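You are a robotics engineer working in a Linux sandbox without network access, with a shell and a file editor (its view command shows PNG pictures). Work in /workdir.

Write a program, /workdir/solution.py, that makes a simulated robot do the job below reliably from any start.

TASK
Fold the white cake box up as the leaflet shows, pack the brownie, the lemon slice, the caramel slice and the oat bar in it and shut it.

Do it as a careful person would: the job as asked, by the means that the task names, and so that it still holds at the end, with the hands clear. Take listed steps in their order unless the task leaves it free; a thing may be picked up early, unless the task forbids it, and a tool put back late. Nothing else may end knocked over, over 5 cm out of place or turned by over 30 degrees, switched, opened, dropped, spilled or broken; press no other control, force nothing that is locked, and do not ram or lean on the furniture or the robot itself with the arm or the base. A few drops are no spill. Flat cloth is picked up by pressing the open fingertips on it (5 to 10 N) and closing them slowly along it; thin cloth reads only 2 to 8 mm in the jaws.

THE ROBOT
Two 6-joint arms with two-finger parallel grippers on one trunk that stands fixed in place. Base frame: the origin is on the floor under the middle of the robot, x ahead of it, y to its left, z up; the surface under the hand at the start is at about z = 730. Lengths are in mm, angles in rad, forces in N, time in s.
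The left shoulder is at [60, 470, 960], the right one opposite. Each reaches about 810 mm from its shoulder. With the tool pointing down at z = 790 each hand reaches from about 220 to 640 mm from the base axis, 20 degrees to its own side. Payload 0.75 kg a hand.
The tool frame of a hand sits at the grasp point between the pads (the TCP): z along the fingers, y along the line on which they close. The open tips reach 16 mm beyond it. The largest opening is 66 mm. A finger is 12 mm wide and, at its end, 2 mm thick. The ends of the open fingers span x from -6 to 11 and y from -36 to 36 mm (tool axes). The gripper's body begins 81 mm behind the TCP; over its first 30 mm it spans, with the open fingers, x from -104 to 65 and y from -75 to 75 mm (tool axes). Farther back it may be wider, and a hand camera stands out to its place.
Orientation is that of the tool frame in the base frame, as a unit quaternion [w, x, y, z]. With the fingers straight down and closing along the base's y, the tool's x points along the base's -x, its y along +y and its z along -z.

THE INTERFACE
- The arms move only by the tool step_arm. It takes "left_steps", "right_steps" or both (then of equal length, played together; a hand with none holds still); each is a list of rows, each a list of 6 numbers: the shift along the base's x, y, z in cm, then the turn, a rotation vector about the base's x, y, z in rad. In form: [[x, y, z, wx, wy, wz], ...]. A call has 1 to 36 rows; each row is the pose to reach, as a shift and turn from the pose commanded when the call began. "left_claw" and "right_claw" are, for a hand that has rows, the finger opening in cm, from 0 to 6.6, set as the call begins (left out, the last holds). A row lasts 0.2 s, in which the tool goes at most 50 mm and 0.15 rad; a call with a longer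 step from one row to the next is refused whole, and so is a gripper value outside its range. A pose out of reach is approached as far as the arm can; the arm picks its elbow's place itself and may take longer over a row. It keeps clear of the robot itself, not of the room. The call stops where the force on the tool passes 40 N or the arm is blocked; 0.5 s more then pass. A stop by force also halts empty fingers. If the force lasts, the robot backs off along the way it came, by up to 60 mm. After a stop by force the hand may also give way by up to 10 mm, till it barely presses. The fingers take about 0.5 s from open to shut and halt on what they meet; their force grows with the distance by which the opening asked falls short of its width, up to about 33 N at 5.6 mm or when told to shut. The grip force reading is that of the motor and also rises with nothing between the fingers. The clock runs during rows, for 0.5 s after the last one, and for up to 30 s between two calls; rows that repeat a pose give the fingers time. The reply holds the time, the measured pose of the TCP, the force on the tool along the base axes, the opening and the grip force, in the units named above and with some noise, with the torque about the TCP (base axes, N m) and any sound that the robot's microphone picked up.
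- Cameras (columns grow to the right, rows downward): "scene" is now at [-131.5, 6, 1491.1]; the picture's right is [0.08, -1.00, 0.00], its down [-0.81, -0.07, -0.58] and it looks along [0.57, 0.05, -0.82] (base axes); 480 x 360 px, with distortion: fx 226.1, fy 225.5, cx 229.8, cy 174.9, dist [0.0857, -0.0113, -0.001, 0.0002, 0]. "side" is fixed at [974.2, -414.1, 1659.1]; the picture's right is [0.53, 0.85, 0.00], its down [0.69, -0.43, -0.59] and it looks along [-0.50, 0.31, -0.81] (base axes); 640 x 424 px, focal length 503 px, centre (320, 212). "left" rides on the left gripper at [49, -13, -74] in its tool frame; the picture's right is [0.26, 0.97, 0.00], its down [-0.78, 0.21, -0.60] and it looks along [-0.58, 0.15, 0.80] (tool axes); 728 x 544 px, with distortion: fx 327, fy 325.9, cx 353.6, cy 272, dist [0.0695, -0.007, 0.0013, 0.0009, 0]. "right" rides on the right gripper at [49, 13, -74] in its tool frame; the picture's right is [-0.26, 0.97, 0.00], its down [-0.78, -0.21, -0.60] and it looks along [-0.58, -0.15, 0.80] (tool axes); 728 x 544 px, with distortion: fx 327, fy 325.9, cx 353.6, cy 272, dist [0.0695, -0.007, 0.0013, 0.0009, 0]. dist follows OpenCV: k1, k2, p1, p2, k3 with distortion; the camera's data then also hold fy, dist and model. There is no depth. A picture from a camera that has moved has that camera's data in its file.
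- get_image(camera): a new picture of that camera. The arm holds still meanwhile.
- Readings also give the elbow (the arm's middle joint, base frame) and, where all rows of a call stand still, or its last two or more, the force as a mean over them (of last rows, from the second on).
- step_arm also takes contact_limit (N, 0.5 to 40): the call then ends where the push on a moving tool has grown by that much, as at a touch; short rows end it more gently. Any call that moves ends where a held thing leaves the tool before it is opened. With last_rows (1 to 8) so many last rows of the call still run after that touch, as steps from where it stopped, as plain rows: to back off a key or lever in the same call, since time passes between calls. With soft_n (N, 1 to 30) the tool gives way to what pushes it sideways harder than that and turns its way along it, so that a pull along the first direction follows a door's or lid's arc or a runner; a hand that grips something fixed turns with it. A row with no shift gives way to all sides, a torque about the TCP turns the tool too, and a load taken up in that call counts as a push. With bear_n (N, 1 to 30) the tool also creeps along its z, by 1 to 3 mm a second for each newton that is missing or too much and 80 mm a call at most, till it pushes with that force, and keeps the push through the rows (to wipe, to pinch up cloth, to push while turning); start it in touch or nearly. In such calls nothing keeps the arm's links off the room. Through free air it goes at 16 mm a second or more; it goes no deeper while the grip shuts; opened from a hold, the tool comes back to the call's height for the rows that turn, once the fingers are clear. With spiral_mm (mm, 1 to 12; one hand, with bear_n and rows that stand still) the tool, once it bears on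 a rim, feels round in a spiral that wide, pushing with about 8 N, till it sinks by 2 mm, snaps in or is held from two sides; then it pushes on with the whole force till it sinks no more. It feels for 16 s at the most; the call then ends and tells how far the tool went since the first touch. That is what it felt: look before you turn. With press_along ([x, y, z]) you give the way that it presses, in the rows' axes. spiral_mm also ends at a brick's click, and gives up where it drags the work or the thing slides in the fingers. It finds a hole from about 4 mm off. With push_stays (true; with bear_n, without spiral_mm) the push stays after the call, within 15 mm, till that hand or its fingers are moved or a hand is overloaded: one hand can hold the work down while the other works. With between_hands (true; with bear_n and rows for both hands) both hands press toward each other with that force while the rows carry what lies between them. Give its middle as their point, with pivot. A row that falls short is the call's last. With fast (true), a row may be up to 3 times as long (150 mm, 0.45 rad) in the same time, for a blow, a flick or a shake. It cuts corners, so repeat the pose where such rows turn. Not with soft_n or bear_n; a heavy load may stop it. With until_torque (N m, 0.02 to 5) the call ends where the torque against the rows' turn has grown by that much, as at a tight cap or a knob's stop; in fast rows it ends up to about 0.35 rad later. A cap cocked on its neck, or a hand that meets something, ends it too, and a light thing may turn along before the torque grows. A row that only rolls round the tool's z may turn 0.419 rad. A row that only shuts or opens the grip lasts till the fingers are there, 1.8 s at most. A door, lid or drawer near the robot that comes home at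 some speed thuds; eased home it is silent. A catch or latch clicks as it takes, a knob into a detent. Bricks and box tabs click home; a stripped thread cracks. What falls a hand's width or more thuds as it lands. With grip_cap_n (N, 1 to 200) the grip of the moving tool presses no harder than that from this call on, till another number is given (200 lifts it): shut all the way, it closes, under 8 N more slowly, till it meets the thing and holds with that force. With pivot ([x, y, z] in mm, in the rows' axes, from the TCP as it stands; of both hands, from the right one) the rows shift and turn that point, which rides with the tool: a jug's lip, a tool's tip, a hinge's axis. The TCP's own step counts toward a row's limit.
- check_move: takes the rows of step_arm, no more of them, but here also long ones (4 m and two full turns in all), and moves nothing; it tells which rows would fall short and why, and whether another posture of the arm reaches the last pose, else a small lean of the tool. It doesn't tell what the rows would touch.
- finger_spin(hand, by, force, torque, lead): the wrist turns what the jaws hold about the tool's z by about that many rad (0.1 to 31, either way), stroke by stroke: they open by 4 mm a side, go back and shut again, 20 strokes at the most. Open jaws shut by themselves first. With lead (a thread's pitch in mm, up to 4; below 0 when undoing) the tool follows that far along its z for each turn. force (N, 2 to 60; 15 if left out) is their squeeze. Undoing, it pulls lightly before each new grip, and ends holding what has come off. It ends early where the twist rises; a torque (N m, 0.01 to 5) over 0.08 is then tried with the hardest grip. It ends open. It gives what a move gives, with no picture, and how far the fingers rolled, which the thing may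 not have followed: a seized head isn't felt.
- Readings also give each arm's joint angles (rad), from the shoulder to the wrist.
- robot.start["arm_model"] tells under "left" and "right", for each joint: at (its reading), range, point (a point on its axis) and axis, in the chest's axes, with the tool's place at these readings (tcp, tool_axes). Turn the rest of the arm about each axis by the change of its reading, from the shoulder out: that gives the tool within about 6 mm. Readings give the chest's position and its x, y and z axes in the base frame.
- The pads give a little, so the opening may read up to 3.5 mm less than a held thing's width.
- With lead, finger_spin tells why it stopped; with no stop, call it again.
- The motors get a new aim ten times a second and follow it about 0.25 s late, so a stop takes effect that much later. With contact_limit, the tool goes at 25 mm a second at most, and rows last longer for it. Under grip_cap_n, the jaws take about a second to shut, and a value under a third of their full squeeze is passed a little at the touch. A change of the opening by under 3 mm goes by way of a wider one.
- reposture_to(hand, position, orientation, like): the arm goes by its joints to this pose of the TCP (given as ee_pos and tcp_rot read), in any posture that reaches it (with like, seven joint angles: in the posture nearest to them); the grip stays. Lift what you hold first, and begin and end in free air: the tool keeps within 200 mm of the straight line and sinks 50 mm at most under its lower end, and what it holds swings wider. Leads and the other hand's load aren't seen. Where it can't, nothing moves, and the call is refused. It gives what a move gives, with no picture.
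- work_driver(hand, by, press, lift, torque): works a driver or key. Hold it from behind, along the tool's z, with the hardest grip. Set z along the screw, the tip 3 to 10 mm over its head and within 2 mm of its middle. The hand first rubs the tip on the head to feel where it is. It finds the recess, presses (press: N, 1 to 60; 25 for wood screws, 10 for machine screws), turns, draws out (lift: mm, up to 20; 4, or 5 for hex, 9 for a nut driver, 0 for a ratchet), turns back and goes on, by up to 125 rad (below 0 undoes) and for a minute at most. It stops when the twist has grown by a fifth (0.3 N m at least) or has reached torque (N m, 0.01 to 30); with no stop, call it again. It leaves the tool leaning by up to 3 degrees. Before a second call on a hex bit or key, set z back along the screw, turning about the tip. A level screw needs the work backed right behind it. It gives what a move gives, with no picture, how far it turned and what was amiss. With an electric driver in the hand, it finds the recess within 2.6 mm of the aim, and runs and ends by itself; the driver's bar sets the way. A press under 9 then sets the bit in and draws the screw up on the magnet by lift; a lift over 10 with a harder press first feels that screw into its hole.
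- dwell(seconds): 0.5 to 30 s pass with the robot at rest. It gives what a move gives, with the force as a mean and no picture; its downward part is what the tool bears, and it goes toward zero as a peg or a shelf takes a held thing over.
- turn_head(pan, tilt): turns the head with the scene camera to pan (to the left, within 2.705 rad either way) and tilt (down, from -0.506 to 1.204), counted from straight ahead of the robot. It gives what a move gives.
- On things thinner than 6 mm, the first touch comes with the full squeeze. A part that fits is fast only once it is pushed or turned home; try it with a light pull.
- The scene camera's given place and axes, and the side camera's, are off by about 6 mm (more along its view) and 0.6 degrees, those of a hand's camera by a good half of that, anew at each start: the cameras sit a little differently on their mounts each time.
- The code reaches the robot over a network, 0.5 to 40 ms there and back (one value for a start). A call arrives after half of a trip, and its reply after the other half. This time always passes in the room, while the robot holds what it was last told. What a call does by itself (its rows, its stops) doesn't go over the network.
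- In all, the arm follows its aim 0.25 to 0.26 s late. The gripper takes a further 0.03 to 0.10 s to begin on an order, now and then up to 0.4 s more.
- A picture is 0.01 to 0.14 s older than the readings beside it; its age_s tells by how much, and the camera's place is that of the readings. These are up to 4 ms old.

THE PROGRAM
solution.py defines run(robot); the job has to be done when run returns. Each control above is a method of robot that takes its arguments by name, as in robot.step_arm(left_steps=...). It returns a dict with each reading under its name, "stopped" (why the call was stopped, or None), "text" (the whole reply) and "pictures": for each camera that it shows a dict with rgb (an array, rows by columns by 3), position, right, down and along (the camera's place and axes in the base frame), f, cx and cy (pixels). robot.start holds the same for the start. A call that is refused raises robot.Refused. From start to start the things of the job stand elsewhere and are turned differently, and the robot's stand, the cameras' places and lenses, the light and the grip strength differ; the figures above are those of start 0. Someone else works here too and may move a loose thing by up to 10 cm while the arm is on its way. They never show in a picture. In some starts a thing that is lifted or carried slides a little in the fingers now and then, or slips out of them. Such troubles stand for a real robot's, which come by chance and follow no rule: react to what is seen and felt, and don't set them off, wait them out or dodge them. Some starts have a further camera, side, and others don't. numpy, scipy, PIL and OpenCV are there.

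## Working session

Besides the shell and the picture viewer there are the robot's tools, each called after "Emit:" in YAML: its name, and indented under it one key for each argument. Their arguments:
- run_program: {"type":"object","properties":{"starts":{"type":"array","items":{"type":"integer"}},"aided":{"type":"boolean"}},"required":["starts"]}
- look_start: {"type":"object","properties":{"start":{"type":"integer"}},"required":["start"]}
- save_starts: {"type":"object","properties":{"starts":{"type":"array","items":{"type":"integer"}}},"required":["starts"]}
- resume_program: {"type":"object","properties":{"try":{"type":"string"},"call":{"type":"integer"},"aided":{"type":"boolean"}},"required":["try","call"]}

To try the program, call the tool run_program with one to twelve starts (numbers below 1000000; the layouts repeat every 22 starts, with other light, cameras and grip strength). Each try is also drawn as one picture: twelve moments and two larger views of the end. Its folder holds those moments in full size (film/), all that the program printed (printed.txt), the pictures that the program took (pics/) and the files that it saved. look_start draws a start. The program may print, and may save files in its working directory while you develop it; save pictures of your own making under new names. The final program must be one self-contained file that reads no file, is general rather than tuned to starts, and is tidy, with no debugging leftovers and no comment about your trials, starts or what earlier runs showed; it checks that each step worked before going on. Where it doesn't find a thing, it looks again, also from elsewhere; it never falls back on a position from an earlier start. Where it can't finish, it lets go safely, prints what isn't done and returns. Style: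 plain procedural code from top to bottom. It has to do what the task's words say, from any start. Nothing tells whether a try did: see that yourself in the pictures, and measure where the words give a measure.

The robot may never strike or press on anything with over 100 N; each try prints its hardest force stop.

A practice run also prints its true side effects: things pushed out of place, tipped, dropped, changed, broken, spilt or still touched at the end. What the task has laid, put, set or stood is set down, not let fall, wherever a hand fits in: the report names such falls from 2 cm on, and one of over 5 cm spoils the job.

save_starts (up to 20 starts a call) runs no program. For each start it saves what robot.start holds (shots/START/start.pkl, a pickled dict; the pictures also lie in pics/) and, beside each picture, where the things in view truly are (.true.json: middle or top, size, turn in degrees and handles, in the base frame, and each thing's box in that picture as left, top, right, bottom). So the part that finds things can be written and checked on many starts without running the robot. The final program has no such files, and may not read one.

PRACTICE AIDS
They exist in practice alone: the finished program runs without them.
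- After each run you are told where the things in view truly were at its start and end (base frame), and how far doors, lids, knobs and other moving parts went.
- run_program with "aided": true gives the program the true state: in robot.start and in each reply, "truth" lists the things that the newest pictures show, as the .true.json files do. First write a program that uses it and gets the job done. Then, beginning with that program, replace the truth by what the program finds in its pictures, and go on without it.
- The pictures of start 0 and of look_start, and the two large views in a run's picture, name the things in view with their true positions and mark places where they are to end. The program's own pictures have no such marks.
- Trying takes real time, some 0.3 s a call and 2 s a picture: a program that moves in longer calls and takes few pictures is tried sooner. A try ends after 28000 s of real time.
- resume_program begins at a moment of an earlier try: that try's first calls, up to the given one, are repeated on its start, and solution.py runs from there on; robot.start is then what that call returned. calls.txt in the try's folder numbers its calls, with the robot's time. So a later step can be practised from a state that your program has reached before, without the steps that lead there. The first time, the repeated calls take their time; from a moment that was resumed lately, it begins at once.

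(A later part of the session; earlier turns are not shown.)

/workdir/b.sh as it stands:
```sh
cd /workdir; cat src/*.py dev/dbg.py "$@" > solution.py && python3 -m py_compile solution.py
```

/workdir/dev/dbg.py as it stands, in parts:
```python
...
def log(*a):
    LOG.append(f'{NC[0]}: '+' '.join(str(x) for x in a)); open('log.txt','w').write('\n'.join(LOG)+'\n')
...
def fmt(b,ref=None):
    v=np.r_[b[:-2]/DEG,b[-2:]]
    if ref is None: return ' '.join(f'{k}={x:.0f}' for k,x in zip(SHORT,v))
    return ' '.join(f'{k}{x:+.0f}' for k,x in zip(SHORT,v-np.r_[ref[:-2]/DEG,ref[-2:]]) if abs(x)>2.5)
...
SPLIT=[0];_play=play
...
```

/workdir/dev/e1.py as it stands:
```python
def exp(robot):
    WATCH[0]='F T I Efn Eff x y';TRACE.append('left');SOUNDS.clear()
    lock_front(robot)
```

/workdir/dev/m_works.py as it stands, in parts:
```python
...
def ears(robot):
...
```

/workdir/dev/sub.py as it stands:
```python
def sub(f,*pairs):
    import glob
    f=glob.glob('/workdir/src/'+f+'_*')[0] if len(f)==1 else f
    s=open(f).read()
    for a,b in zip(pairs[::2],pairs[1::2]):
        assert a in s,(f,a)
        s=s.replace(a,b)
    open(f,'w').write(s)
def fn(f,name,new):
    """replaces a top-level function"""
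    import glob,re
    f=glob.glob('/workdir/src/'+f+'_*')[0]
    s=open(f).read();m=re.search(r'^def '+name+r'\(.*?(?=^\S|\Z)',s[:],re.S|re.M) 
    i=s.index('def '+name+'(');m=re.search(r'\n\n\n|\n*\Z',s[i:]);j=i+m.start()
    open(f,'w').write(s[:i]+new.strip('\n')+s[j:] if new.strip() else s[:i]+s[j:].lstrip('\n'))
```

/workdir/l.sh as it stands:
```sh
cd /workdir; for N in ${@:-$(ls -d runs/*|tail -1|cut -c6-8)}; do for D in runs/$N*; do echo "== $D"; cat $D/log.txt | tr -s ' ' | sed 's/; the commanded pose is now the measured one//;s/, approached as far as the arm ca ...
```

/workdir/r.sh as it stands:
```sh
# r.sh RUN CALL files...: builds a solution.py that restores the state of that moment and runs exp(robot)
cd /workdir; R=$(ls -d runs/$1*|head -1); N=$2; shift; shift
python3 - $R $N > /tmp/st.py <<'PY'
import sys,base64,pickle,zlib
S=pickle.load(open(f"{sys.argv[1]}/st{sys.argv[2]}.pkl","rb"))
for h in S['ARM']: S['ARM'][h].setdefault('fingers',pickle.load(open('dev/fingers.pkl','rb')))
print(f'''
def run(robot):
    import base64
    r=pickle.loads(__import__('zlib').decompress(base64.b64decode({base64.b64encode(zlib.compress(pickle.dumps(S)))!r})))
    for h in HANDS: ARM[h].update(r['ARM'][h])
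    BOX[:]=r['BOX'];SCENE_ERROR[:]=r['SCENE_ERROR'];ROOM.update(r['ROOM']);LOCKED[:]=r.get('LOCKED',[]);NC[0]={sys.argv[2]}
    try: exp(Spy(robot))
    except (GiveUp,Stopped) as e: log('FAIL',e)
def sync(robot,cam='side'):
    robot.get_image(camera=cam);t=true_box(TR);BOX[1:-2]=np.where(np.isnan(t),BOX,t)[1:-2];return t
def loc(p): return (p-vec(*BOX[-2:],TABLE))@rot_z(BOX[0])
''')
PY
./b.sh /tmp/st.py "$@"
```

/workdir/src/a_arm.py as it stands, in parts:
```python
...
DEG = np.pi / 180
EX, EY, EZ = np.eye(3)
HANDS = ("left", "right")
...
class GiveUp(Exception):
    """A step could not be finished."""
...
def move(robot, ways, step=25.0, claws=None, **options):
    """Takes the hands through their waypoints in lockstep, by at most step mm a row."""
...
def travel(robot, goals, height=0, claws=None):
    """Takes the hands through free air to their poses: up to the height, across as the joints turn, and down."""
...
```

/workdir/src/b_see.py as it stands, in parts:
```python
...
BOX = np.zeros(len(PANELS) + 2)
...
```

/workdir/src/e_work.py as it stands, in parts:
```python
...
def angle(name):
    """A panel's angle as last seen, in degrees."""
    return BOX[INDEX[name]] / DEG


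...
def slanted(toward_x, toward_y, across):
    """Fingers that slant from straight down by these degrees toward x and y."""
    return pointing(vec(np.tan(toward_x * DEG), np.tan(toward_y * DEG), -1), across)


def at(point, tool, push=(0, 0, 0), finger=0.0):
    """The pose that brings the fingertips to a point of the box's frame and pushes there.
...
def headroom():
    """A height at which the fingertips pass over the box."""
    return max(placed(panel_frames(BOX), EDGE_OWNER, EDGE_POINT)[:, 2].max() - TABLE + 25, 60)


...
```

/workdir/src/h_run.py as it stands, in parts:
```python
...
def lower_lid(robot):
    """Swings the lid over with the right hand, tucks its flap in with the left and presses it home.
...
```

Emit:
resume_program:
  try: "104_start237"
  call: 201
  aided: true

```text
start 237: the program ran to its end; ended at 603 s after 22 calls; force stops 1, the hardest at 40 N; side effects: bake box inner is still touched; picture: runs/117_start237/film.png
truly, at the start (base frame, mm): white cake box middle [491.0, -210.0, 731.0], turned -171.0 degrees; brownie middle [571.0, 222.0, 746.0], turned 120.0 degrees; white cake box inside top [492.0, -212.0, 733.0], turned -171.0 degrees; lemon slice middle [510.0, 183.0, 744.0], turned 115.0 degrees; caramel slice middle [447.0, 148.0, 745.0], turned 113.0 degrees; oat bar middle [380.0, 122.0, 745.0], turned 119.0 degrees; white cake box right side middle [366.0, -230.0, 731.0], turned to 0.0 degrees (shut 90.0, open 0.0); white cake box right front ear middle [348.0, -119.0, 731.0], turned to -0.0 degrees (shut 90.0, open 0.0); white cake box front wall middle [474.0, -99.0, 731.0], turned to -0.0 degrees (shut 90.0, open 0.0); white cake box right back ear middle [384.0, -340.0, 731.0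], turned to 0.0 degrees (shut 90.0, open 0.0); small steel tray middle [477.0, 169.0, 735.0], turned 117.0 degrees; white cake box wall top middle [469.0, -71.0, 731.0], turned to -0.0 degrees (shut 90.0, open 0.0); white cake box inner wall middle [464.0, -42.0, 731.0], turned to -0.0 degrees (shut 90.0, open 0.0); white cake box back wall middle [509.0, -321.0, 731.0], turned to -0.0 degrees (shut 90.0, open 0.0); chimney biscuit middle [518.0, 378.0, 766.0], turned -90.0 degrees; white cake box left side middle [617.0, -190.0, 731.0], turned to 0.0 degrees (shut 90.0, open 0.0)
truly, at the end (base frame, mm): white cake box middle [373.0, -136.0, 732.0], turned -176.0 degrees; brownie middle [571.0, 222.0, 746.0], turned 120.0 degrees; white cake box inside top [373.0, -138.0, 733.0], turned -176.0 degrees; lemon slice middle [510.0, 183.0, 744.0], turned 115.0 degrees; caramel slice middle [447.0, 148.0, 745.0], turned 113.0 degrees; oat bar middle [380.0, 122.0, 745.0], turned 119.0 degrees; white cake box right front ear middle [294.0, -58.0, 758.0], turned to 88.7 degrees (shut 90.0, open 0.0); white cake box inner wall middle [368.0, -65.0, 792.0], turned to 82.4 degrees (shut 90.0, open 0.0); white cake box left back ear middle [454.0, -216.0, 758.0], turned to 85.1 degrees (shut 90.0, open 0.0); white cake box back wall middle [382.0, -248.0, 732.0], turned to -0.1 degrees (shut 90.0, open 0.0); white cake box wall top middle [366.0, -41.0, 785.0], turned to 8.7 degrees (shut 90.0, open 0.0); white cake box front wall middle [366.0, -45.0, 757.0], turned to 80.2 degrees (shut 90.0, open 0.0); white cake box right side middle [271.0, -144.0, 757.0], turned to 88.0 degrees (shut 90.0, open 0.0); white cake box left side middle [475.0, -128.0, 757.0], turned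 to 87.6 degrees (shut 90.0, open 0.0); white cake box right back ear middle [306.0, -227.0, 758.0], turned to 85.1 degrees (shut 90.0, open 0.0); white cake box left front ear middle [440.0, -47.0, 758.0], turned to 88.6 degrees (shut 90.0, open 0.0)
truly, parts that move: white cake box right side turns from 90 (shut) to 0 (open) degrees: 0 at the start, 0 to 88.7 on the way, 88 at the end; white cake box right front ear turns from 90 (shut) to 0 (open) degrees: -0 at the start, -0 to 97.4 on the way, 88.7 at the end; white cake box front wall turns from 90 (shut) to 0 (open) degrees: -0 at the start, -0 to 90.7 on the way, 80.2 at the end; white cake box right back ear turns from 90 (shut) to 0 (open) degrees: 0 at the start, 0 to 85.1 on the way, 85.1 at the end; white cake box wall top turns from 90 (shut) to 0 (open) degrees: -0 at the start, -13.8 to 10.5 on the way, 8.7 at the end; white cake box inner wall turns from 90 (shut) to 0 (open) degrees: -0 at the start, -0 to 82.7 on the way, 82.4 at the end; white cake box back wall turns from 90 (shut) to 0 (open) degrees: -0 at the start, -0.1 to 0.1 on the way, -0.1 at the end; white cake box left side turns from 90 (shut) to 0 (open) degrees: 0 at the start, 0 to 88.3 on the way, 87.6 at the end
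```

```bash
cd /workdir && ./l.sh | sed -n 6,40p; ./r.sh 104_start237 236 dev/e1.py
```

```text
206: l [299.8 -3.2 70.4] w66.1 g0.0 F[-0.7 2.6 2.9] z[ 2.1 -41.9]
207: F26 T1 I47 Efn87 Eff87 x372 y-134 l:w66
208: l [305.8 -74.5 66.2] w66.1 g0.2 F[-4.3 11. 3.1] z[ 2.2 -40. ]
209: F85 T1 I47 Efn89 Eff89 x372 y-134 l:w66
210: l [305.5 -67.6 75.7] w66.2 g0.5 F[-8.4 16. 19.4] z[ 2.8 -54.4]
211: F90 T-14 I31 Efn90 Eff90 x373 y-135 l:w66
212: l [305.1 -65.9 80.3] w57.9 g30.6 F[-3. 7.3 17.2] z[ 2.8 -54.5]
213: F90 T-14 I28 Efn90 Eff90 x373 y-136 l:w58
214: l [307.4 -90.5 66.9] w39.8 g18.6 F[-2.4 8.2 22.6] z[21.7 -5.9]
215: F91 T9 I69 Efn97 Eff97 x373 y-136 l:w40
216: l [306.8 -84.3 66.9] w37.7 g31.1 F[ 0.8 -7.3 27. ] z[21.9 -5.5]
217: F84 T9 I76 Efn89 Eff89 x373 y-136 l:w38
218: l [307.1 -89.2 67.9] w37.5 g30.9 F[-4.6 4.2 38.7] z[22.2 -6.8]
219: F89 T9 I70 Efn90 Eff90 x373 y-136 l:w38
220: l [307. -81.8 65.3] w37.5 g30.8 F[-8.1 14.8 36. ] z[22. -3.8]
221: F81 T10 I80 Efn89 Eff89 x373 y-136 l:w38
222: STOP stopped in row 2 (left hand): the force on the tool passed its limit at 40 N (the readings are from after the stop); the commanded pose is now the mea
222: l [306.7 -81.4 65.6] w39.0 g0.1 F[-1. 2.5 3.3] z[21.9 -3.4]
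223: F80 T9 I82 Efn89 Eff89 x373 y-136 r:w14
223: FAIL stopped in row 2 (left hand): the force on the tool passed its limit at 40 N (the readings are from after the stop)
```

Emit:
resume_program:
  try: "104_start237"
  call: 236
  aided: true

```text
start 237: the program ran to its end; ended at 698 s after 38 calls; force stops 0; side effects: none; picture: runs/118_start237/film.png
truly, at the start (base frame, mm): white cake box middle [491.0, -210.0, 731.0], turned -171.0 degrees; brownie middle [571.0, 222.0, 746.0], turned 120.0 degrees; white cake box inside top [492.0, -212.0, 733.0], turned -171.0 degrees; lemon slice middle [510.0, 183.0, 744.0], turned 115.0 degrees; caramel slice middle [447.0, 148.0, 745.0], turned 113.0 degrees; oat bar middle [380.0, 122.0, 745.0], turned 119.0 degrees; white cake box right side middle [366.0, -230.0, 731.0], turned to 0.0 degrees (shut 90.0, open 0.0); white cake box right front ear middle [348.0, -119.0, 731.0], turned to -0.0 degrees (shut 90.0, open 0.0); white cake box front wall middle [474.0, -99.0, 731.0], turned to -0.0 degrees (shut 90.0, open 0.0); white cake box right back ear middle [384.0, -340.0, 731.0], turned to 0.0 degrees (shut 90.0, open 0.0); small steel tray middle [477.0, 169.0, 735.0], turned 117.0 degrees; white cake box wall top middle [469.0, -71.0, 731.0], turned to -0.0 degrees (shut 90.0, open 0.0); white cake box inner wall middle [464.0, -42.0, 731.0], turned to -0.0 degrees (shut 90.0, open 0.0); white cake box back wall middle [509.0, -321.0, 731.0], turned to -0.0 degrees (shut 90.0, open 0.0); chimney biscuit middle [518.0, 378.0, 766.0], turned -90.0 degrees; white cake box left side middle [617.0, -190.0, 731.0], turned to 0.0 degrees (shut 90.0, open 0.0)
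truly, at the end (base frame, mm): white cake box middle [368.0, -138.0, 731.0], turned -177.0 degrees; brownie middle [571.0, 222.0, 746.0], turned 120.0 degrees; white cake box inside top [368.0, -140.0, 733.0], turned -177.0 degrees; lemon slice middle [510.0, 183.0, 744.0], turned 115.0 degrees; caramel slice middle [447.0, 148.0, 745.0], turned 113.0 degrees; oat bar middle [380.0, 122.0, 745.0], turned 119.0 degrees; white cake box left front ear middle [437.0, -51.0, 757.0], turned to 89.6 degrees (shut 90.0, open 0.0); white cake box wall top middle [364.0, -55.0, 783.0], turned to 89.2 degrees (shut 90.0, open 0.0); white cake box right front ear middle [292.0, -58.0, 757.0], turned to 89.6 degrees (shut 90.0, open 0.0); white cake box left side middle [470.0, -133.0, 757.0], turned to 89.3 degrees (shut 90.0, open 0.0); white cake box inner wall middle [365.0, -58.0, 758.0], turned to 90.0 degrees (shut 90.0, open 0.0); white cake box front wall middle [364.0, -51.0, 757.0], turned to 89.4 degrees (shut 90.0, open 0.0); white cake box right side middle [266.0, -143.0, 757.0], turned to 89.3 degrees (shut 90.0, open 0.0); white cake box left back ear middle [445.0, -220.0, 757.0], turned to 85.0 degrees (shut 90.0, open 0.0); white cake box right back ear middle [299.0, -227.0, 757.0], turned to 85.0 degrees (shut 90.0, open 0.0); white cake box back wall middle [373.0, -250.0, 732.0], turned to 0.0 degrees (shut 90.0, open 0.0)
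truly, parts that move: white cake box right side turns from 90 (shut) to 0 (open) degrees: 0 at the start, 0 to 89.6 on the way, 89.3 at the end; white cake box right front ear turns from 90 (shut) to 0 (open) degrees: -0 at the start, -0 to 90.3 on the way, 89.6 at the end; white cake box front wall turns from 90 (shut) to 0 (open) degrees: -0 at the start, -0 to 90.6 on the way, 89.4 at the end; white cake box right back ear turns from 90 (shut) to 0 (open) degrees: 0 at the start, 0 to 85.1 on the way, 85 at the end; white cake box wall top turns from 90 (shut) to 0 (open) degrees: -0 at the start, -0 to 90.4 on the way, 89.2 at the end; white cake box inner wall turns from 90 (shut) to 0 (open) degrees: -0 at the start, -0 to 134.7 on the way, 90 at the end; white cake box back wall turns from 90 (shut) to 0 (open) degrees: -0 at the start, -0.3 to 0.2 on the way, 0 at the end; white cake box left side turns from 90 (shut) to 0 (open) degrees: 0 at the start, 0 to 89.5 on the way, 89.3 at the end
```

```bash
cd /workdir && ./l.sh | sed -n 6,40p
```

```text
241: l [299.1 -35.6 89.8] w66.1 g0.0 F[ 0.4 -0.8 2.3] z[ 2. -41.9]
242: F52 T46 I73 Efn87 Eff87 x371 y-139 l:w66
243: l [306.5 -78.7 66.9] w66.1 g0.0 F[-4.2 9.7 2.8] z[ 2. -40.3]
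244: F85 T45 I72 Efn89 Eff89 x371 y-139 l:w66
245: l [306.6 -66.7 62.8] w66.0 g0.0 F[-3.5 5. 6.1] z[ 2.8 -53.8]
246: F83 T45 I72 Efn89 Eff89 x371 y-139 l:w66
247: l [303.5 -59.5 53.2] w34.0 g0.0 F[2.3 0.2 0.4] z[ 2.9 -53.6]
248: F80 T45 I72 Efn89 Eff89 x371 y-140 l:w34
249: l [307.5 -73.8 31.1] w34.4 g1.5 F[-2.9 11.2 3.7] z[19.7 -1.9]
250: F86 T52 I87 Efn89 Eff89 x371 y-140 l:w34
251: l [305.8 -67.1 30.6] w23.0 g0.8 F[ 3.5 -8.1 -4.1] z[19.9 -2. ]
252: F88 T59 I99 Efn90 Eff89 x371 y-140 l:w23
253: l [301.1 -66. 8.3] w20.2 g0.5 F[-1.2 8.3 3.1] z[19.4 -1.4]
254: F89 T65 I106 Efn90 Eff90 x371 y-140 l:w20
255: l [301. -64.1 7. ] w8.3 g30.9 F[-0.1 4.5 -0.1] z[19.1 0.5]
256: F90 T68 I112 Efn90 Eff90 x372 y-140 l:w8
257: l [298.9 -62.3 6.8] w8.3 g30.4 F[-1.7 3. 2.8] z[19.1 1.3]
258: F90 T69 I111 Efn90 Eff90 x369 y-138 r:w14
259: l [299.1 -62.2 6.7] w8.3 g30.8 F[-0.2 3.3 2.3] z[19.1 1.3]
260: F90 T69 I111 Efn90 Eff90 x369 y-138 r:w14
261: l [298.9 -60.5 6.6] w9.2 g7.1 F[ 2.2 -10.2 -4.3] z[18.9 1.7]
262: F90 T79 I102 Efn90 Eff90 x368 y-137 l:w9
263: heard: click, click
263: l [299. -60.4 6.7] w9.2 g7.3 F[ 2.2 -8.7 -4.3] z[18.9 1.7]
264: F90 T80 I101 Efn90 Eff90 x368 y-137 r:w14
265: l [299.2 -60.2 6.8] w9.2 g6.9 F[ 1.9 -9.4 -4.2] z[18.8 1.6]
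266: F90 T81 I100 Efn90 Eff90 x368 y-137 r:w14
267: l [299.1 -59.8 6.3] w9.2 g7.2 F[ 3.2 -12.3 -3.9] z[18.8 1.8]
268: F90 T82 I98 Efn90 Eff90 x368 y-137 r:w14
269: l [299.9 -58.7 5.7] w65.8 g0.1 F[ 3.8 -11.7 -3.6] z[19. 1.7]
270: F90 T88 I92 Efn90 Eff90 x369 y-137 l:w66
271: l [257.5 -18.8 108.4] w65.8 g0.1 F[ 1.6 -9.6 -2.3] z[19.6 1.2]
272: F90 T90 I90 Efn90 Eff90 x369 y-138 l:w66
273: l [257.5 -17.8 108.2] w65.8 g0.1 F[ 2.7 -9. -1.8] z[19.6 1.2]
274: F89 T89 I90 Efn90 Eff90 x368 y-138 r:w14
```

```bash
cd /workdir && python3 - <<'E'
import sys;sys.path.insert(0,'dev')
from sub import *
fn('f','roll_front','''
def roll_front(robot):
    """Stands the front wall up with one left finger; then the other strokes its end down over the ears."""
    def pose(y, z, slant, sideways=0, opening=66, force=0):
        return at((-56, y, z), slanted(sideways, -slant, EY), -force * EZ, opening / 2)

    start, bend = angle("front") * DEG, angle("top") + angle("inner")
    y, z = 97 + 58 * np.cos(start), max(58 * np.sin(start) - 9, 3)
    overhang, high = max(52 * np.cos(start + bend * DEG), 0), np.interp(bend, (58, 80), (50, 45))
    travel(robot, {"left": pose(y + overhang, z + 30, 47)}, headroom(), {"left": 66})
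    move(robot, {"left": [pose(y, z, 47), pose(y - 18, z, 47)] + [
        pose(88 + high * np.cos(fold), high * np.sin(fold), 45)
        for fold in np.linspace(np.arctan2(z, y - 106), np.pi / 2, 10)]}, 8)
    move(robot, {"left": [pose(88, high, slant) for slant in (50, 55, 60, 65, 70)] + [pose(89, 33, 70)]}, 6)
    move(robot, {"left": [pose(88, 45, 70, 0, 34)] * 2}, claws={"left": 34})
    move(robot, {"left": [pose(88, 44, 45, 0, 34), pose(88, 37, 25, 15, 34), pose(88, 28, 3, 20, 34)]}, 3)
    move(robot, {"left": [pose(88, 28, 3, 20, 20)]}, 10, {"left": 20})
    move(robot, {"left": [pose(88, 15, 3, 20, 20, 6)]}, 3)
''')
E
./r.sh 104_start237 201 dev/e1.py
```

```text
(no output)
```

Emit:
resume_program:
  try: "104_start237"
  call: 201
  aided: true

```text
start 237: the program ran to its end; ended at 630 s after 50 calls; force stops 0; side effects: none; picture: runs/119_start237/film.png
truly, at the start (base frame, mm): white cake box middle [491.0, -210.0, 731.0], turned -171.0 degrees; brownie middle [571.0, 222.0, 746.0], turned 120.0 degrees; white cake box inside top [492.0, -212.0, 733.0], turned -171.0 degrees; lemon slice middle [510.0, 183.0, 744.0], turned 115.0 degrees; caramel slice middle [447.0, 148.0, 745.0], turned 113.0 degrees; oat bar middle [380.0, 122.0, 745.0], turned 119.0 degrees; white cake box right side middle [366.0, -230.0, 731.0], turned to 0.0 degrees (shut 90.0, open 0.0); white cake box right front ear middle [348.0, -119.0, 731.0], turned to -0.0 degrees (shut 90.0, open 0.0); white cake box front wall middle [474.0, -99.0, 731.0], turned to -0.0 degrees (shut 90.0, open 0.0); white cake box right back ear middle [384.0, -340.0, 731.0], turned to 0.0 degrees (shut 90.0, open 0.0); small steel tray middle [477.0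, 169.0, 735.0], turned 117.0 degrees; white cake box wall top middle [469.0, -71.0, 731.0], turned to -0.0 degrees (shut 90.0, open 0.0); white cake box inner wall middle [464.0, -42.0, 731.0], turned to -0.0 degrees (shut 90.0, open 0.0); white cake box back wall middle [509.0, -321.0, 731.0], turned to -0.0 degrees (shut 90.0, open 0.0); chimney biscuit middle [518.0, 378.0, 766.0], turned -90.0 degrees; white cake box left side middle [617.0, -190.0, 731.0], turned to 0.0 degrees (shut 90.0, open 0.0)
truly, at the end (base frame, mm): white cake box middle [370.0, -135.0, 732.0], turned -177.0 degrees; brownie middle [571.0, 222.0, 746.0], turned 120.0 degrees; white cake box inside top [370.0, -137.0, 733.0], turned -177.0 degrees; lemon slice middle [510.0, 183.0, 744.0], turned 115.0 degrees; caramel slice middle [447.0, 148.0, 745.0], turned 113.0 degrees; oat bar middle [380.0, 122.0, 745.0], turned 119.0 degrees; white cake box left front ear middle [438.0, -48.0, 757.0], turned to 89.6 degrees (shut 90.0, open 0.0); white cake box wall top middle [365.0, -52.0, 782.0], turned to 92.5 degrees (shut 90.0, open 0.0); white cake box right front ear middle [293.0, -56.0, 757.0], turned to 89.6 degrees (shut 90.0, open 0.0); white cake box front wall middle [365.0, -49.0, 757.0], turned to 89.4 degrees (shut 90.0, open 0.0); white cake box inner wall middle [366.0, -56.0, 757.0], turned to 86.7 degrees (shut 90.0, open 0.0); white cake box left side middle [471.0, -130.0, 757.0], turned to 89.7 degrees (shut 90.0, open 0.0); white cake box right side middle [268.0, -140.0, 757.0], turned to 89.7 degrees (shut 90.0, open 0.0); white cake box left back ear middle [447.0, -217.0, 757.0], turned to 85.1 degrees (shut 90.0, open 0.0); white cake box right back ear middle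 [301.0, -224.0, 757.0], turned to 85.0 degrees (shut 90.0, open 0.0); small steel tray middle [477.0, 169.0, 735.0], turned 117.0 degrees
truly, parts that move: white cake box right side turns from 90 (shut) to 0 (open) degrees: 0 at the start, 0 to 89.8 on the way, 89.7 at the end; white cake box right front ear turns from 90 (shut) to 0 (open) degrees: -0 at the start, -0 to 90.1 on the way, 89.6 at the end; white cake box front wall turns from 90 (shut) to 0 (open) degrees: -0 at the start, -0 to 90.6 on the way, 89.4 at the end; white cake box right back ear turns from 90 (shut) to 0 (open) degrees: 0 at the start, 0 to 85.1 on the way, 85 at the end; white cake box wall top turns from 90 (shut) to 0 (open) degrees: -0 at the start, -0 to 93.9 on the way, 92.5 at the end; white cake box inner wall turns from 90 (shut) to 0 (open) degrees: -0 at the start, -0 to 136.4 on the way, 86.7 at the end; white cake box back wall turns from 90 (shut) to 0 (open) degrees: -0 at the start, -1.1 to 0.2 on the way, -0 at the end; white cake box left side turns from 90 (shut) to 0 (open) degrees: 0 at the start, 0 to 89.7 on the way, 89.7 at the end
```

```bash
cd /workdir && ./l.sh | sed -n 8,30p; cat > dev/e2.py <<'E'
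def exp(robot):
    WATCH[0]='th B L Fl Wn Wf x y';TRACE.extend(HANDS);SPLIT[:]=[6,8]
    log(fmt(BOX))
    lower_lid(robot)
E
./r.sh 104_start238 473 dev/e2.py
```

```text
208: l [306.8 -74.8 71.6] w66.1 g0.0 F[-3.9 10.3 2.7] z[ 2.5 -40.2]
209: F86 T1 I47 Efn89 Eff89 x372 y-134 l:w66
210: l [307.5 -63.5 63.8] w66.0 g0.0 F[-3. 6.9 5.8] z[ 3.3 -53.7]
211: F86 T1 I47 Efn89 Eff89 x372 y-134 l:w66
212: l [306.6 -57.6 56.6] w34.1 g0.5 F[ 2.6 -0.7 0.6] z[ 3.1 -53.6]
213: F86 T2 I48 Efn89 Eff89 x372 y-134 l:w34
214: l [311.6 -71.5 36.3] w34.7 g3.6 F[-1.1 12. 6.6] z[20.4 -2.3]
215: F90 T10 I117 Efn90 Eff90 x372 y-134 l:w35
216: STOP stopped in row 1 (left hand): the held thing left the tool
216: l [311.2 -64.4 35.4] w25.3 g5.5 F[-0.8 1.3 3.4] z[20.3 -1.8]
217: F89 T10 I131 Efn90 Eff90 x372 y-135 l:w25
218: l [311.4 -64.4 37.5] w20.6 g2.5 F[ 1.8 1.5 -0.7] z[20.1 -2.4]
219: F90 T11 I134 Efn90 Eff90 x372 y-134 l:w21 r:w0
220: STOP stopped in row 3 (left hand): the held thing left the tool
220: l [310.9 -65.4 34.2] w21.3 g4.9 F[ 2.5 -8.4 -0.3] z[20.1 -2.3]
221: F90 T10 I136 Efn90 Eff90 x372 y-134 l:w21
222: l [311.1 -65.5 30.7] w21.8 g6.8 F[-1.4 7.4 13.3] z[20.3 -2.3]
223: F90 T13 I136 Efn90 Eff90 x372 y-134 l:w22 r:w0
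224: l [311.2 -62.6 29.6] w15.3 g23.0 F[-0.1 3.9 12. ] z[20.2 -0.2]
225: F90 T30 I132 Efn90 Eff90 x372 y-134 l:w15
226: l [310.4 -60.1 26.1] w8.0 g30.8 F[-0.2 6.4 10.3] z[20. 0.8]
227: F91 T58 I122 Efn90 Eff90 x372 y-136 r:w14
228: l [310.6 -60.2 25.9] w8.0 g31.1 F[-0.3 5.7 8.5] z[20. 0.7]
```

Emit:
resume_program:
  try: "104_start238"
  call: 473
  aided: true

```text
start 238: the program ran to its end; ended at 1283 s after 77 calls; force stops 0; side effects: none; picture: runs/120_start238/film.png
truly, at the start (base frame, mm): white cake box middle [422.0, -206.0, 731.0], turned -174.0 degrees; brownie middle [382.0, 136.0, 746.0], turned -92.0 degrees; white cake box inside top [422.0, -207.0, 733.0], turned -174.0 degrees; lemon slice middle [454.0, 137.0, 744.0], turned -97.0 degrees; caramel slice middle [526.0, 133.0, 745.0], turned -99.0 degrees; oat bar middle [597.0, 120.0, 745.0], turned -93.0 degrees; small steel tray middle [490.0, 131.0, 735.0], turned -95.0 degrees; chimney biscuit middle [568.0, 378.0, 766.0], turned -90.0 degrees; white cake box right front ear middle [283.0, -108.0, 731.0], turned to -0.0 degrees (shut 90.0, open 0.0); forked tree biscuit middle [616.0, 378.0, 776.0], turned -90.0 degrees; white cake box inner wall middle [403.0, -37.0, 731.0], turned to -0.0 degrees (shut 90.0, open 0.0); white cake box wall top middle [406.0, -65.0, 731.0], turned to -0.0 degrees (shut 90.0, open 0.0); white cake box front wall middle [410.0, -94.0, 731.0], turned to -0.0 degrees (shut 90.0, open 0.0); white cake box right side middle [295.0, -220.0, 731.0], turned to 0.0 degrees (shut 90.0, open 0.0); fence biscuit middle [568.0, 463.0, 760.0], turned -90.0 degrees; forked tree biscuit middle [664.0, 378.0, 776.0], turned -90.0 degrees
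truly, at the end (base frame, mm): white cake box middle [377.0, -30.0, 731.0], turned -180.0 degrees; brownie middle [431.0, 16.0, 745.0], turned -90.0 degrees; white cake box inside top [377.0, -32.0, 733.0], turned -180.0 degrees; lemon slice middle [379.0, -70.0, 743.0], turned -90.0 degrees; caramel slice middle [325.0, -69.0, 744.0], turned -89.0 degrees; oat bar middle [376.0, 2.0, 744.0], turned -90.0 degrees; white cake box wall top middle [376.0, 53.0, 783.0], turned to 90.1 degrees (shut 90.0, open 0.0); white cake box front wall middle [376.0, 57.0, 757.0], turned to 89.4 degrees (shut 90.0, open 0.0); white cake box inner wall middle [376.0, 50.0, 757.0], turned to 89.1 degrees (shut 90.0, open 0.0); white cake box lid flap middle [377.0, 46.0, 755.0], turned to 86.7 degrees (shut 90.0, open 0.0); white cake box left front ear middle [449.0, 53.0, 757.0], turned to 89.6 degrees (shut 90.0, open 0.0); white cake box right front ear middle [304.0, 53.0, 757.0], turned to 89.6 degrees (shut 90.0, open 0.0); small steel tray middle [490.0, 131.0, 735.0], turned -95.0 degrees; white cake box lid middle [377.0, -36.0, 779.0], turned to 93.3 degrees (shut 90.0, open 0.0); white cake box back wall middle [377.0, -117.0, 757.0], turned to 89.0 degrees (shut 90.0, open 0.0); white cake box left lid wing middle [474.0, -33.0, 759.0], turned to 89.4 degrees (shut 90.0, open 0.0)
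truly, parts that move: white cake box right front ear turns from 90 (shut) to 0 (open) degrees: -0 at the start, -0 to 93.6 on the way, 89.6 at the end; white cake box inner wall turns from 90 (shut) to 0 (open) degrees: -0 at the start, -0 to 130.6 on the way, 89.1 at the end; white cake box wall top turns from 90 (shut) to 0 (open) degrees: -0 at the start, -0.8 to 91.8 on the way, 90.1 at the end; white cake box front wall turns from 90 (shut) to 0 (open) degrees: -0 at the start, -0.3 to 90.6 on the way, 89.4 at the end; white cake box right side turns from 90 (shut) to 0 (open) degrees: 0 at the start, 0 to 89.5 on the way, 89.3 at the end; white cake box left back ear turns from 90 (shut) to 0 (open) degrees: 87.2 at the start, 86.8 to 91.5 on the way, 89.5 at the end; white cake box left side turns from 90 (shut) to 0 (open) degrees: 86.7 at the start, 86.3 to 89.5 on the way, 89.5 at the end; white cake box back wall turns from 90 (shut) to 0 (open) degrees: 0 at the start, -0.2 to 90.5 on the way, 89 at the end
```

```bash
cd /workdir && ./l.sh | sed 's/ z\[[^]]*\]//g; s/ g[0-9.]*//g; s/\.[0-9]//g'
```

```text
== runs/120_start238
473: th=0 F=90 T=86 I=94 B=26 L=-2 Fl=65 Sn=90 Efn=90 Ebn=84 Wn=91 Sf=88 Eff=90 Ebf=88 Wf=89 x=377 y=-31
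474: l [341 4 180] w0 F[ 5 -9 0] r [ 377 -402. 238] w65 F[ 0. -0 0. ]
475: th0 Fl62 x377 y-32 l:w0
476: l [338 8 180] w0 F[ 6 -7 -1] r [ 377 -402. 238] w65 F[ 0 -0 -0]
477: th0 Fl62 x377 y-32 l:w0
478: l [351. 19 179] w0 F[ 6 -5 -2. ] r [ 377 -402. 238] w65 F[ 0 0. -0]
479: th0 Fl62 x377 y-32 l:w0
480: l [375 44 180. ] w0 F[ 5 -5. -3] r [ 377 -402. 238] w65 F[0 0 0]
481: th0 Fl62 x377 y-32 l:w0
482: l [379 43 62] w0 F[-3 1 4] r [ 377 -402. 238] w65 F[ 0 -0 0]
483: th0 Fl62 x377 y-32 l:w0
484: l [378 44 54] w0 F[ 0 -0 17] r [ 377 -402. 238] w65 F[-0 -0 -0]
485: th0 Fl62 x377 y-32 l:w0
486: l [378 44 54] w0 F[-0 -0 16] r [ 365. -366 206] w0 F[0 0 2]
487: th0 Fl62 x377 y-32 r:w0
488: l [378 44 54] w0 F[-0 -1 17] r [ 376 -338 159] w0 F[ 1. -0 3]
489: th0 L-2 Fl62 x377 y-32 r:w0
490: l [378 44 54] w0 F[ 0. -0 16] r [ 376 -337 72] w0 F[-0 0. 2]
491: th0 L-2 Fl62 x377 y-32 r:w0
492: l [378 44. 54] w0 F[-0 1 17. ] r [ 378 -290 94] w0 F[-1 -1 -3]
493: th0 L-2 Fl62 Wn91 Wf89 x377 y-32 r:w0
494: l [378 44. 54] w0 F[ 0. 0 16. ] r [ 378 -250. 145] w0 F[-1 -0 -3]
495: th0 L1 Fl62 Wn91 Wf89 x377 y-32 r:w0
496: l [378 44. 54] w0 F[-0 -0 16] r [ 377 -197 179] w0 F[-1 -1 -5]
497: th0 L4 Fl62 Wn91 Wf89 x377 y-32 r:w0
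498: l [378 44. 54] w0 F[-0 -0 16] r [ 377 -134. 179] w0 F[-5 -4 1]
499: th0 L7 Fl62 Wn91 Wf89 x377 y-32 r:w0
500: l [378 44. 54] w0 F[-0 0 17] r [ 378 -124 177] w0 F[-5 -4 2]
501: th0 L7 Fl62 Wn91 Wf89 x377 y-32 r:w0
502: l [378 44. 54] w0 F[-0 0 16] r [ 377 -139 149] w65 F[1 1. 2]
503: th0 B85 L6 Fl62 Wn91 Wf89 x377 y-32 r:w66
504: l [378 44. 54] w0 F[ 0. -0 16] r [ 378 -115 132] w65 F[-5. -4 2]
505: th0 B90 L13 Fl62 Wn91 Wf89 x377 y-32 r:w66
506: l [378 44. 54] w0 F[-0 -0 16] r [379 -99 109] w65 F[-5 -5 2]
507: th0 B90 L29 Wn91 Wf89 x377 y-32 r:w66
508: l [378 44. 54] w0 F[ 0 0 16] r [379 -88 83] w65 F[-4 -4 4]
509: th0 B90 L49 Fl62 x377 y-32 r:w66
510: l [378 44 54] w0 F[-0 -0 15] r [378 -84 74] w65 F[-5 -8 15]
511: th0 B90 L59 Fl62 x377 y-32 r:w65
512: l [374 104 68] w0 F[ 4 -3 -4] r [378 -83 74] w65 F[-4. -7 15. ]
513: th0 B90 L59 Fl62 Wf89 x377 y-31 l:w0
514: l [374 98 134] w0 F[ 5 -3 -4] r [378 -83 74] w65 F[-2 -6. 15]
515: th0 B90 L59 Fl62 Wn91 Wf89 x377 y-31 l:w0
516: l [374 98 134] w0 F[ 5 -2 -4] r [378 -79 68] w65 F[-3 -6 13. ]
517: th0 B90 L69 Fl62 Wn91 Wf89 x377 y-31 r:w66
518: l [376 79 123] w0 F[-4 3 2] r [378 -80. 68] w65 F[ 5 2 11]
519: th0 B90 L69 Fl62 Wn91 Wf89 x377 y-31 l:w0 r:w65
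520: l [376 66 108] w0 F[-3 3 3] r [378 -80 68] w65 F[ 1 -1 15]
521: th0 B90 L70 Fl62 Wf89 x377 y-31 l:w0 r:w65
522: l [376 61 90] w0 F[-3 3 3] r [378 -80 68] w65 F[ 1 -1. 13]
523: th0 B90 L70 Fl62 x377 y-31 l:w0 r:w65
524: l [377 43 80] w0 F[-2 6 3] r [378 -80 68. ] w65 F[ 4 -0 18]
525: th0 B90 L70 Fl95 x377 y-31 l:w0 r:w65
526: l [377 34 79] w0 F[-3 9 3] r [378 -80 68. ] w65 F[ 1. -2 18. ]
527: th0 B90 L70 Fl115 x377 y-31 l:w0 r:w65
528: l [372 42 58] w0 F[0 2 0] r [378 -77 59] w66 F[ -3 -10 18]
529: th0 B90 L82 Fl107 x377 y-31 l:w0 r:w66
530: l [374 86 63] w0 F[ 4 -4 -5] r [378 -77 58] w66 F[ 0 -1 18]
531: th0 B90 L84 Fl95 x377 y-31 l:w0 r:w66
532: l [374 108 64] w0 F[ 4 -3 -5] r [378 -77 58] w66 F[ 5 5 10]
533: th0 B90 L84 Fl94 Wf89 x377 y-31 l:w0 r:w66
534: l [374 108 64] w0 F[ 3 -2 -5] r [378 -77 54] w66 F[-2 -6 17]
535: th0 B89 L92 Fl88 Wf89 x377 y-31 r:w66
536: l [374 108 65. ] w0 F[ 3 -2 -5] r [378 -76 52] w66 F[-4 -6 19]
537: th0 B90 L92 Fl88 Wf89 x377 y-31 r:w66
538: l [374 108 66. ] w0 F[ 1 -2. -3] r [378 -75 52] w66 F[-1 -4 19]
539: l [375. 109 110] w0 F[ 4 -2 -5. ] r [377 -76 53] w66 F[ 6 7 -0]
540: th0 B89 L93 Wn91 Wf89 x377 y-30 l:w0 r:w66
541: l [374 110 118] w0 F[ 4 -2 -4] r [ 376 -100 82] w66 F[ 6 7 -3]
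542: th0 B89 L93 Fl87 Wn91 Wf89 x377 y-30 l:w0 r:w66
543: l [376 108 120] w0 F[-1 0 -1] r [ 377 -127 121. ] w66 F[ 7 6 -1]
544: th0 B89 L93 Fl87 x377 y-30 l:w0 r:w66
545: l [373 109 119] w0 F[2. 0 0] r [ 377 -157 155] w66 F[ 6 6 -0]
546: th0 B89 Fl87 x377 y-30 l:w0 r:w66
547: l [375 108 120] w0 F[-4 3 2] r [ 377 -187 192] w66 F[ 6 5 -0]
548: th0 B89 L93 Fl87 x377 y-30 l:w0 r:w66
549: l [375. 108 119] w0 F[ 1 -0 1. ] r [ 377 -196 203] w66 F[6 5. 0]
550: th0 B89 L93 Fl87 Wf89 x377 y-30 l:w0 r:w66
```

```bash
cd /workdir && sed -i 's/;SPLIT\[:\]=\[6,8\]//' dev/e2.py && ./r.sh 104_start238 473 dev/e2.py
```

```text
(no output)
```

Emit:
resume_program:
  try: "104_start238"
  call: 473
  aided: true

```text
start 238: the program ran to its end; ended at 1270 s after 27 calls; force stops 0; side effects: none; picture: runs/121_start238/film.png
truly, at the start (base frame, mm): white cake box middle [422.0, -206.0, 731.0], turned -174.0 degrees; brownie middle [382.0, 136.0, 746.0], turned -92.0 degrees; white cake box inside top [422.0, -207.0, 733.0], turned -174.0 degrees; lemon slice middle [454.0, 137.0, 744.0], turned -97.0 degrees; caramel slice middle [526.0, 133.0, 745.0], turned -99.0 degrees; oat bar middle [597.0, 120.0, 745.0], turned -93.0 degrees; small steel tray middle [490.0, 131.0, 735.0], turned -95.0 degrees; chimney biscuit middle [568.0, 378.0, 766.0], turned -90.0 degrees; white cake box right front ear middle [283.0, -108.0, 731.0], turned to -0.0 degrees (shut 90.0, open 0.0); forked tree biscuit middle [616.0, 378.0, 776.0], turned -90.0 degrees; white cake box inner wall middle [403.0, -37.0, 731.0], turned to -0.0 degrees (shut 90.0, open 0.0); white cake box wall top middle [406.0, -65.0, 731.0], turned to -0.0 degrees (shut 90.0, open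 0.0); white cake box front wall middle [410.0, -94.0, 731.0], turned to -0.0 degrees (shut 90.0, open 0.0); white cake box right side middle [295.0, -220.0, 731.0], turned to 0.0 degrees (shut 90.0, open 0.0); fence biscuit middle [568.0, 463.0, 760.0], turned -90.0 degrees; forked tree biscuit middle [664.0, 378.0, 776.0], turned -90.0 degrees
truly, at the end (base frame, mm): white cake box middle [377.0, -31.0, 731.0], turned 180.0 degrees; brownie middle [431.0, 15.0, 745.0], turned -90.0 degrees; white cake box inside top [377.0, -33.0, 733.0], turned 180.0 degrees; lemon slice middle [379.0, -71.0, 743.0], turned -90.0 degrees; caramel slice middle [325.0, -70.0, 744.0], turned -90.0 degrees; oat bar middle [377.0, 1.0, 744.0], turned -90.0 degrees; white cake box wall top middle [377.0, 53.0, 783.0], turned to 90.3 degrees (shut 90.0, open 0.0); white cake box lid flap middle [377.0, -87.0, 945.0], turned to 18.4 degrees (shut 90.0, open 0.0); white cake box front wall middle [377.0, 56.0, 757.0], turned to 89.4 degrees (shut 90.0, open 0.0); white cake box lid middle [377.0, -124.0, 850.0], turned to 54.9 degrees (shut 90.0, open 0.0); white cake box inner wall middle [377.0, 49.0, 757.0], turned to 88.9 degrees (shut 90.0, open 0.0); white cake box left lid wing middle [474.0, -104.0, 847.0], turned to 89.4 degrees (shut 90.0, open 0.0); small steel tray middle [490.0, 131.0, 735.0], turned -95.0 degrees; white cake box right lid wing middle [280.0, -104.0, 847.0], turned to 90.8 degrees (shut 90.0, open 0.0); white cake box back wall middle [377.0, -133.0, 752.0], turned to 52.7 degrees (shut 90.0, open 0.0); white cake box left side middle [479.0, -31.0, 757.0], turned to 89.3 degrees (shut 90.0, open 0.0)
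truly, parts that move: white cake box right front ear turns from 90 (shut) to 0 (open) degrees: -0 at the start, -0 to -0 on the way, -0 at the end; white cake box inner wall turns from 90 (shut) to 0 (open) degrees: -0 at the start, -0 to 88.9 on the way, 88.9 at the end; white cake box wall top turns from 90 (shut) to 0 (open) degrees: -0 at the start, -0 to 90.4 on the way, 90.3 at the end; white cake box front wall turns from 90 (shut) to 0 (open) degrees: -0 at the start, -0 to 90 on the way, 89.4 at the end; white cake box right side turns from 90 (shut) to 0 (open) degrees: 0 at the start, 0 to 89.3 on the way, 89.3 at the end; white cake box lid flap turns from 90 (shut) to 0 (open) degrees: 62.1 at the start, 1.1 to 62.1 on the way, 18.4 at the end; white cake box left side turns from 90 (shut) to 0 (open) degrees: 89.3 at the start, 89.3 to 89.3 on the way, 89.3 at the end; white cake box right back ear turns from 90 (shut) to 0 (open) degrees: 86.3 at the start, 86.3 to 90.3 on the way, 90.1 at the end
```

```bash
cd /workdir && cat > q.sh <<'E'
cd /workdir; ./l.sh "$@" | sed 's/ z\[[^]]*\]//g; s/ g[0-9.]*//g; s/\.[0-9]*//g; s/\[ /[/g; s/ \]/]/g'
E
chmod +x q.sh; ./q.sh | tail -22
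```

```text
479: th0 L-2 Fl62 Wn91 Wf89 x377 y-32 r:w0
480: l [377 44 54] w0 F[-1 0 16] r [377 -124 175] w0 F[-5 -3 1]
481: th0 L7 Fl62 Wn91 Wf89 x377 y-32 r:w0
482: l [377 44 54] w0 F[-1 0 16] r [378 -141 147] w66 F[1 -0 3]
483: th0 B85 L6 Fl62 Wn91 Wf89 x377 y-32 r:w66
484: l [377 44 54] w0 F[-1 0 16] r [378 -83 75] w65 F[-3 -6 15]
485: th0 B90 L59 Fl62 Wn91 Wf89 x377 y-32 r:w65
486: l [375 99 132] w0 F[6 -3 -4] r [378 -82 75] w65 F[-3 -4 15]
487: th0 B90 L63 Fl62 Wn91 Wf89 x377 y-32 l:w0
488: l [375 99 132] w0 F[4 -3 -4] r [378 -79 68] w65 F[-3 -6 14]
489: th0 B90 L71 Fl62 Wn91 Wf89 x377 y-32 r:w66
490: l [369 26 81] w0 F[-3 3 2] r [377 -78 66] w65 F[2 -1 16]
491: th0 B90 L83 Fl60 Wn91 Wf89 x377 y-32 l:w0 r:w66
492: l [366 32 68] w0 F[0 -3 3] r [378 -76 59] w66 F[-2 -8 17]
493: th0 B90 L85 Fl46 Wf89 x377 y-31 l:w0 r:w66
494: l [374 108 65] w0 F[4 -3 -5] r [377 -76 57] w66 F[-2 -4 18]
495: th0 B90 L86 Fl42 Wf89 x377 y-31 l:w0 r:w66
496: l [373 108 65] w0 F[2 -2 -3] r [378 -75 55] w65 F[-6 -11 22]
497: th0 B90 L88 Fl2 Wf89 x377 y-31 r:w65
498: l [374 108 66] w0 F[1 -1 -2] r [378 -74 55] w65 F[-3 -7 21]
499: l [375 108 119] w0 F[3 -2 -4] r [377 -197 203] w65 F[6 5 0]
500: th0 B53 L55 Fl18 Wn91 Wf89 x377 y-31 l:w0 r:w66
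```

```bash
cd /workdir && ./l.sh 121 | sed -n 13,20p; ./l.sh 120 | grep -E '^(510|514|516|52[0-6])'; cat > dev/e2.py <<'E'
def exp(robot):
    global move
    _m=move;n=[0]
    def move(robot,ways,step=25.0,*a,**k):
        if step==4 and len(ways)==2: WATCH[0]='B L Fl y';TRACE.append('left');SPLIT[:]=[2,2]
        if step==3 and len(ways)==2: raise GiveUp('enough')
        _m(robot,ways,step,*a,**k)
    lower_lid(robot)
E
./r.sh 104_start238 473 dev/e2.py
```

```text
484: l [377.5 44. 54.2] w0.0 g24.3 F[-1.2 0.8 16.6] z[ 0.4 -43.7] r [378.7 -83.5 75.5] w65.1 g0.2 F[-3.8 -6.7 15.5] z[-0. 29.]
485: th0 B90 L59 Fl62 Wn91 Wf89 x377 y-32 r:w65
486: l [375.8 99.4 132.4] w0.0 g23.8 F[ 6.3 -3.4 -4.4] z[ 0.4 -51.8] r [378.4 -82.7 75. ] w65.1 g0.1 F[-3.7 -4.4 15.7] z[-0. 29.]
487: th0 B90 L63 Fl62 Wn91 Wf89 x377 y-32 l:w0
488: l [375.7 99.5 132.9] w0.0 g23.9 F[ 4.6 -3. -4.1] z[ 0.5 -51.8] r [378.7 -79.5 68.6] w65.7 g0.0 F[-3.4 -6.3 14. ] z[ 0. 20.1]
489: th0 B90 L71 Fl62 Wn91 Wf89 x377 y-32 r:w66
490: l [369.2 26. 81.6] w0.0 g25.0 F[-3.2 3.4 2.9] z[ -0.5 -52.1] r [377.9 -78.8 66.9] w65.6 g0.1 F[ 2.4 -1.6 16.3] z[ 0.4 19.9]
491: th0 B90 L83 Fl60 Wn91 Wf89 x377 y-32 l:w0 r:w66
510: l [378.3 44.1 54.3] w0.1 g24.5 F[-0.2 -0.2 15.9] z[ 0.6 -43.9] r [378.6 -84.3 74.8] w65.3 g0.0 F[-5.6 -8.7 15.6] z[-0.1 28.8]
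514: l [374.6 98.5 134.3] w0.1 g24.1 F[ 5.4 -3.5 -4.3] z[ 0.1 -51.8] r [378.4 -83.5 74.8] w65.6 g0.0 F[-2.8 -6. 15.3] z[-0.3 28.8]
516: l [374.4 98.5 134.7] w0.1 g23.9 F[ 5.8 -2.7 -4.4] z[ 0. -51.9] r [378.6 -79.9 68.3] w65.5 g0.1 F[-3.3 -6.4 13. ] z[-0. 19.8]
520: l [376.6 66.3 108.8] w0.1 g24.3 F[-3.2 3.1 3.5] z[ 0.2 -51.9] r [378.5 -80.1 68.2] w65.3 g0.0 F[ 1.8 -1.3 15.2] z[ 0.2 19.8]
521: th0 B90 L70 Fl62 Wf89 x377 y-31 l:w0 r:w65
522: l [376.8 61.9 90.1] w0.1 g24.5 F[-3.5 3.5 3.8] z[ 0.4 -52. ] r [378.2 -80.2 68.2] w65.3 g0.1 F[ 1.4 -1. 13.8] z[ 0.1 19.7]
523: th0 B90 L70 Fl62 x377 y-31 l:w0 r:w65
524: l [377.1 43.9 80.7] w0.1 g24.7 F[-2.8 6.6 3.2] z[ 0.5 -52.1] r [378.2 -80.3 68. ] w65.4 g0.1 F[ 4.7 -0.2 18.4] z[ 0.2 19.7]
525: th0 B90 L70 Fl95 x377 y-31 l:w0 r:w65
526: l [377.2 34.4 79.9] w0.1 g24.3 F[-3.8 9.1 3.8] z[ 0.5 -52.1] r [378.3 -80.3 68. ] w65.4 g0.2 F[ 1. -2.7 18. ] z[ 0.2 19.8]
```

Emit:
resume_program:
  try: "104_start238"
  call: 473
  aided: true

```text
start 238: the program ran to its end; ended at 1252 s after 36 calls; force stops 0; side effects: bake box lid is still touched; picture: runs/122_start238/film.png
truly, at the start (base frame, mm): white cake box middle [422.0, -206.0, 731.0], turned -174.0 degrees; brownie middle [382.0, 136.0, 746.0], turned -92.0 degrees; white cake box inside top [422.0, -207.0, 733.0], turned -174.0 degrees; lemon slice middle [454.0, 137.0, 744.0], turned -97.0 degrees; caramel slice middle [526.0, 133.0, 745.0], turned -99.0 degrees; oat bar middle [597.0, 120.0, 745.0], turned -93.0 degrees; small steel tray middle [490.0, 131.0, 735.0], turned -95.0 degrees; chimney biscuit middle [568.0, 378.0, 766.0], turned -90.0 degrees; white cake box right front ear middle [283.0, -108.0, 731.0], turned to -0.0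 degrees (shut 90.0, open 0.0); forked tree biscuit middle [616.0, 378.0, 776.0], turned -90.0 degrees; white cake box inner wall middle [403.0, -37.0, 731.0], turned to -0.0 degrees (shut 90.0, open 0.0); white cake box wall top middle [406.0, -65.0, 731.0], turned to -0.0 degrees (shut 90.0, open 0.0); white cake box front wall middle [410.0, -94.0, 731.0], turned to -0.0 degrees (shut 90.0, open 0.0); white cake box right side middle [295.0, -220.0, 731.0], turned to 0.0 degrees (shut 90.0, open 0.0); fence biscuit middle [568.0, 463.0, 760.0], turned -90.0 degrees; forked tree biscuit middle [664.0, 378.0, 776.0], turned -90.0 degrees
truly, at the end (base frame, mm): white cake box middle [376.0, -32.0, 731.0], turned 180.0 degrees; brownie middle [431.0, 14.0, 745.0], turned -90.0 degrees; white cake box inside top [376.0, -33.0, 733.0], turned 180.0 degrees; lemon slice middle [378.0, -72.0, 743.0], turned -90.0 degrees; caramel slice middle [324.0, -70.0, 744.0], turned -90.0 degrees; oat bar middle [376.0, 0.0, 744.0], turned -91.0 degrees; white cake box lid flap middle [377.0, 56.0, 785.0], turned to 60.7 degrees (shut 90.0, open 0.0); white cake box wall top middle [377.0, 52.0, 783.0], turned to 90.3 degrees (shut 90.0, open 0.0); white cake box lid middle [376.0, -37.0, 792.0], turned to 82.5 degrees (shut 90.0, open 0.0); white cake box inner wall middle [377.0, 48.0, 757.0], turned to 88.9 degrees (shut 90.0, open 0.0); white cake box front wall middle [377.0, 55.0, 757.0], turned to 89.4 degrees (shut 90.0, open 0.0); white cake box back wall middle [376.0, -118.0, 757.0], turned to 90.5 degrees (shut 90.0, open 0.0); white cake box left back ear middle [449.0, -115.0, 757.0], turned to 90.0 degrees (shut 90.0, open 0.0); white cake box right back ear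 middle [303.0, -115.0, 757.0], turned to 90.0 degrees (shut 90.0, open 0.0); white cake box left lid wing middle [474.0, -31.0, 773.0], turned to 89.4 degrees (shut 90.0, open 0.0); white cake box right lid wing middle [280.0, -31.0, 773.0], turned to 90.8 degrees (shut 90.0, open 0.0)
truly, parts that move: white cake box right front ear turns from 90 (shut) to 0 (open) degrees: -0 at the start, -0 to -0 on the way, -0 at the end; white cake box inner wall turns from 90 (shut) to 0 (open) degrees: -0 at the start, -0 to 88.9 on the way, 88.9 at the end; white cake box wall top turns from 90 (shut) to 0 (open) degrees: -0 at the start, -0 to 90.4 on the way, 90.3 at the end; white cake box front wall turns from 90 (shut) to 0 (open) degrees: -0 at the start, -0 to 89.9 on the way, 89.4 at the end; white cake box right side turns from 90 (shut) to 0 (open) degrees: 0 at the start, 0 to 89.3 on the way, 89.3 at the end; white cake box lid flap turns from 90 (shut) to 0 (open) degrees: 62.1 at the start, 60.7 to 62.1 on the way, 60.7 at the end; white cake box left side turns from 90 (shut) to 0 (open) degrees: 89.3 at the start, 89.3 to 89.3 on the way, 89.3 at the end; white cake box right back ear turns from 90 (shut) to 0 (open) degrees: 86.3 at the start, 86.3 to 90.1 on the way, 90 at the end
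```

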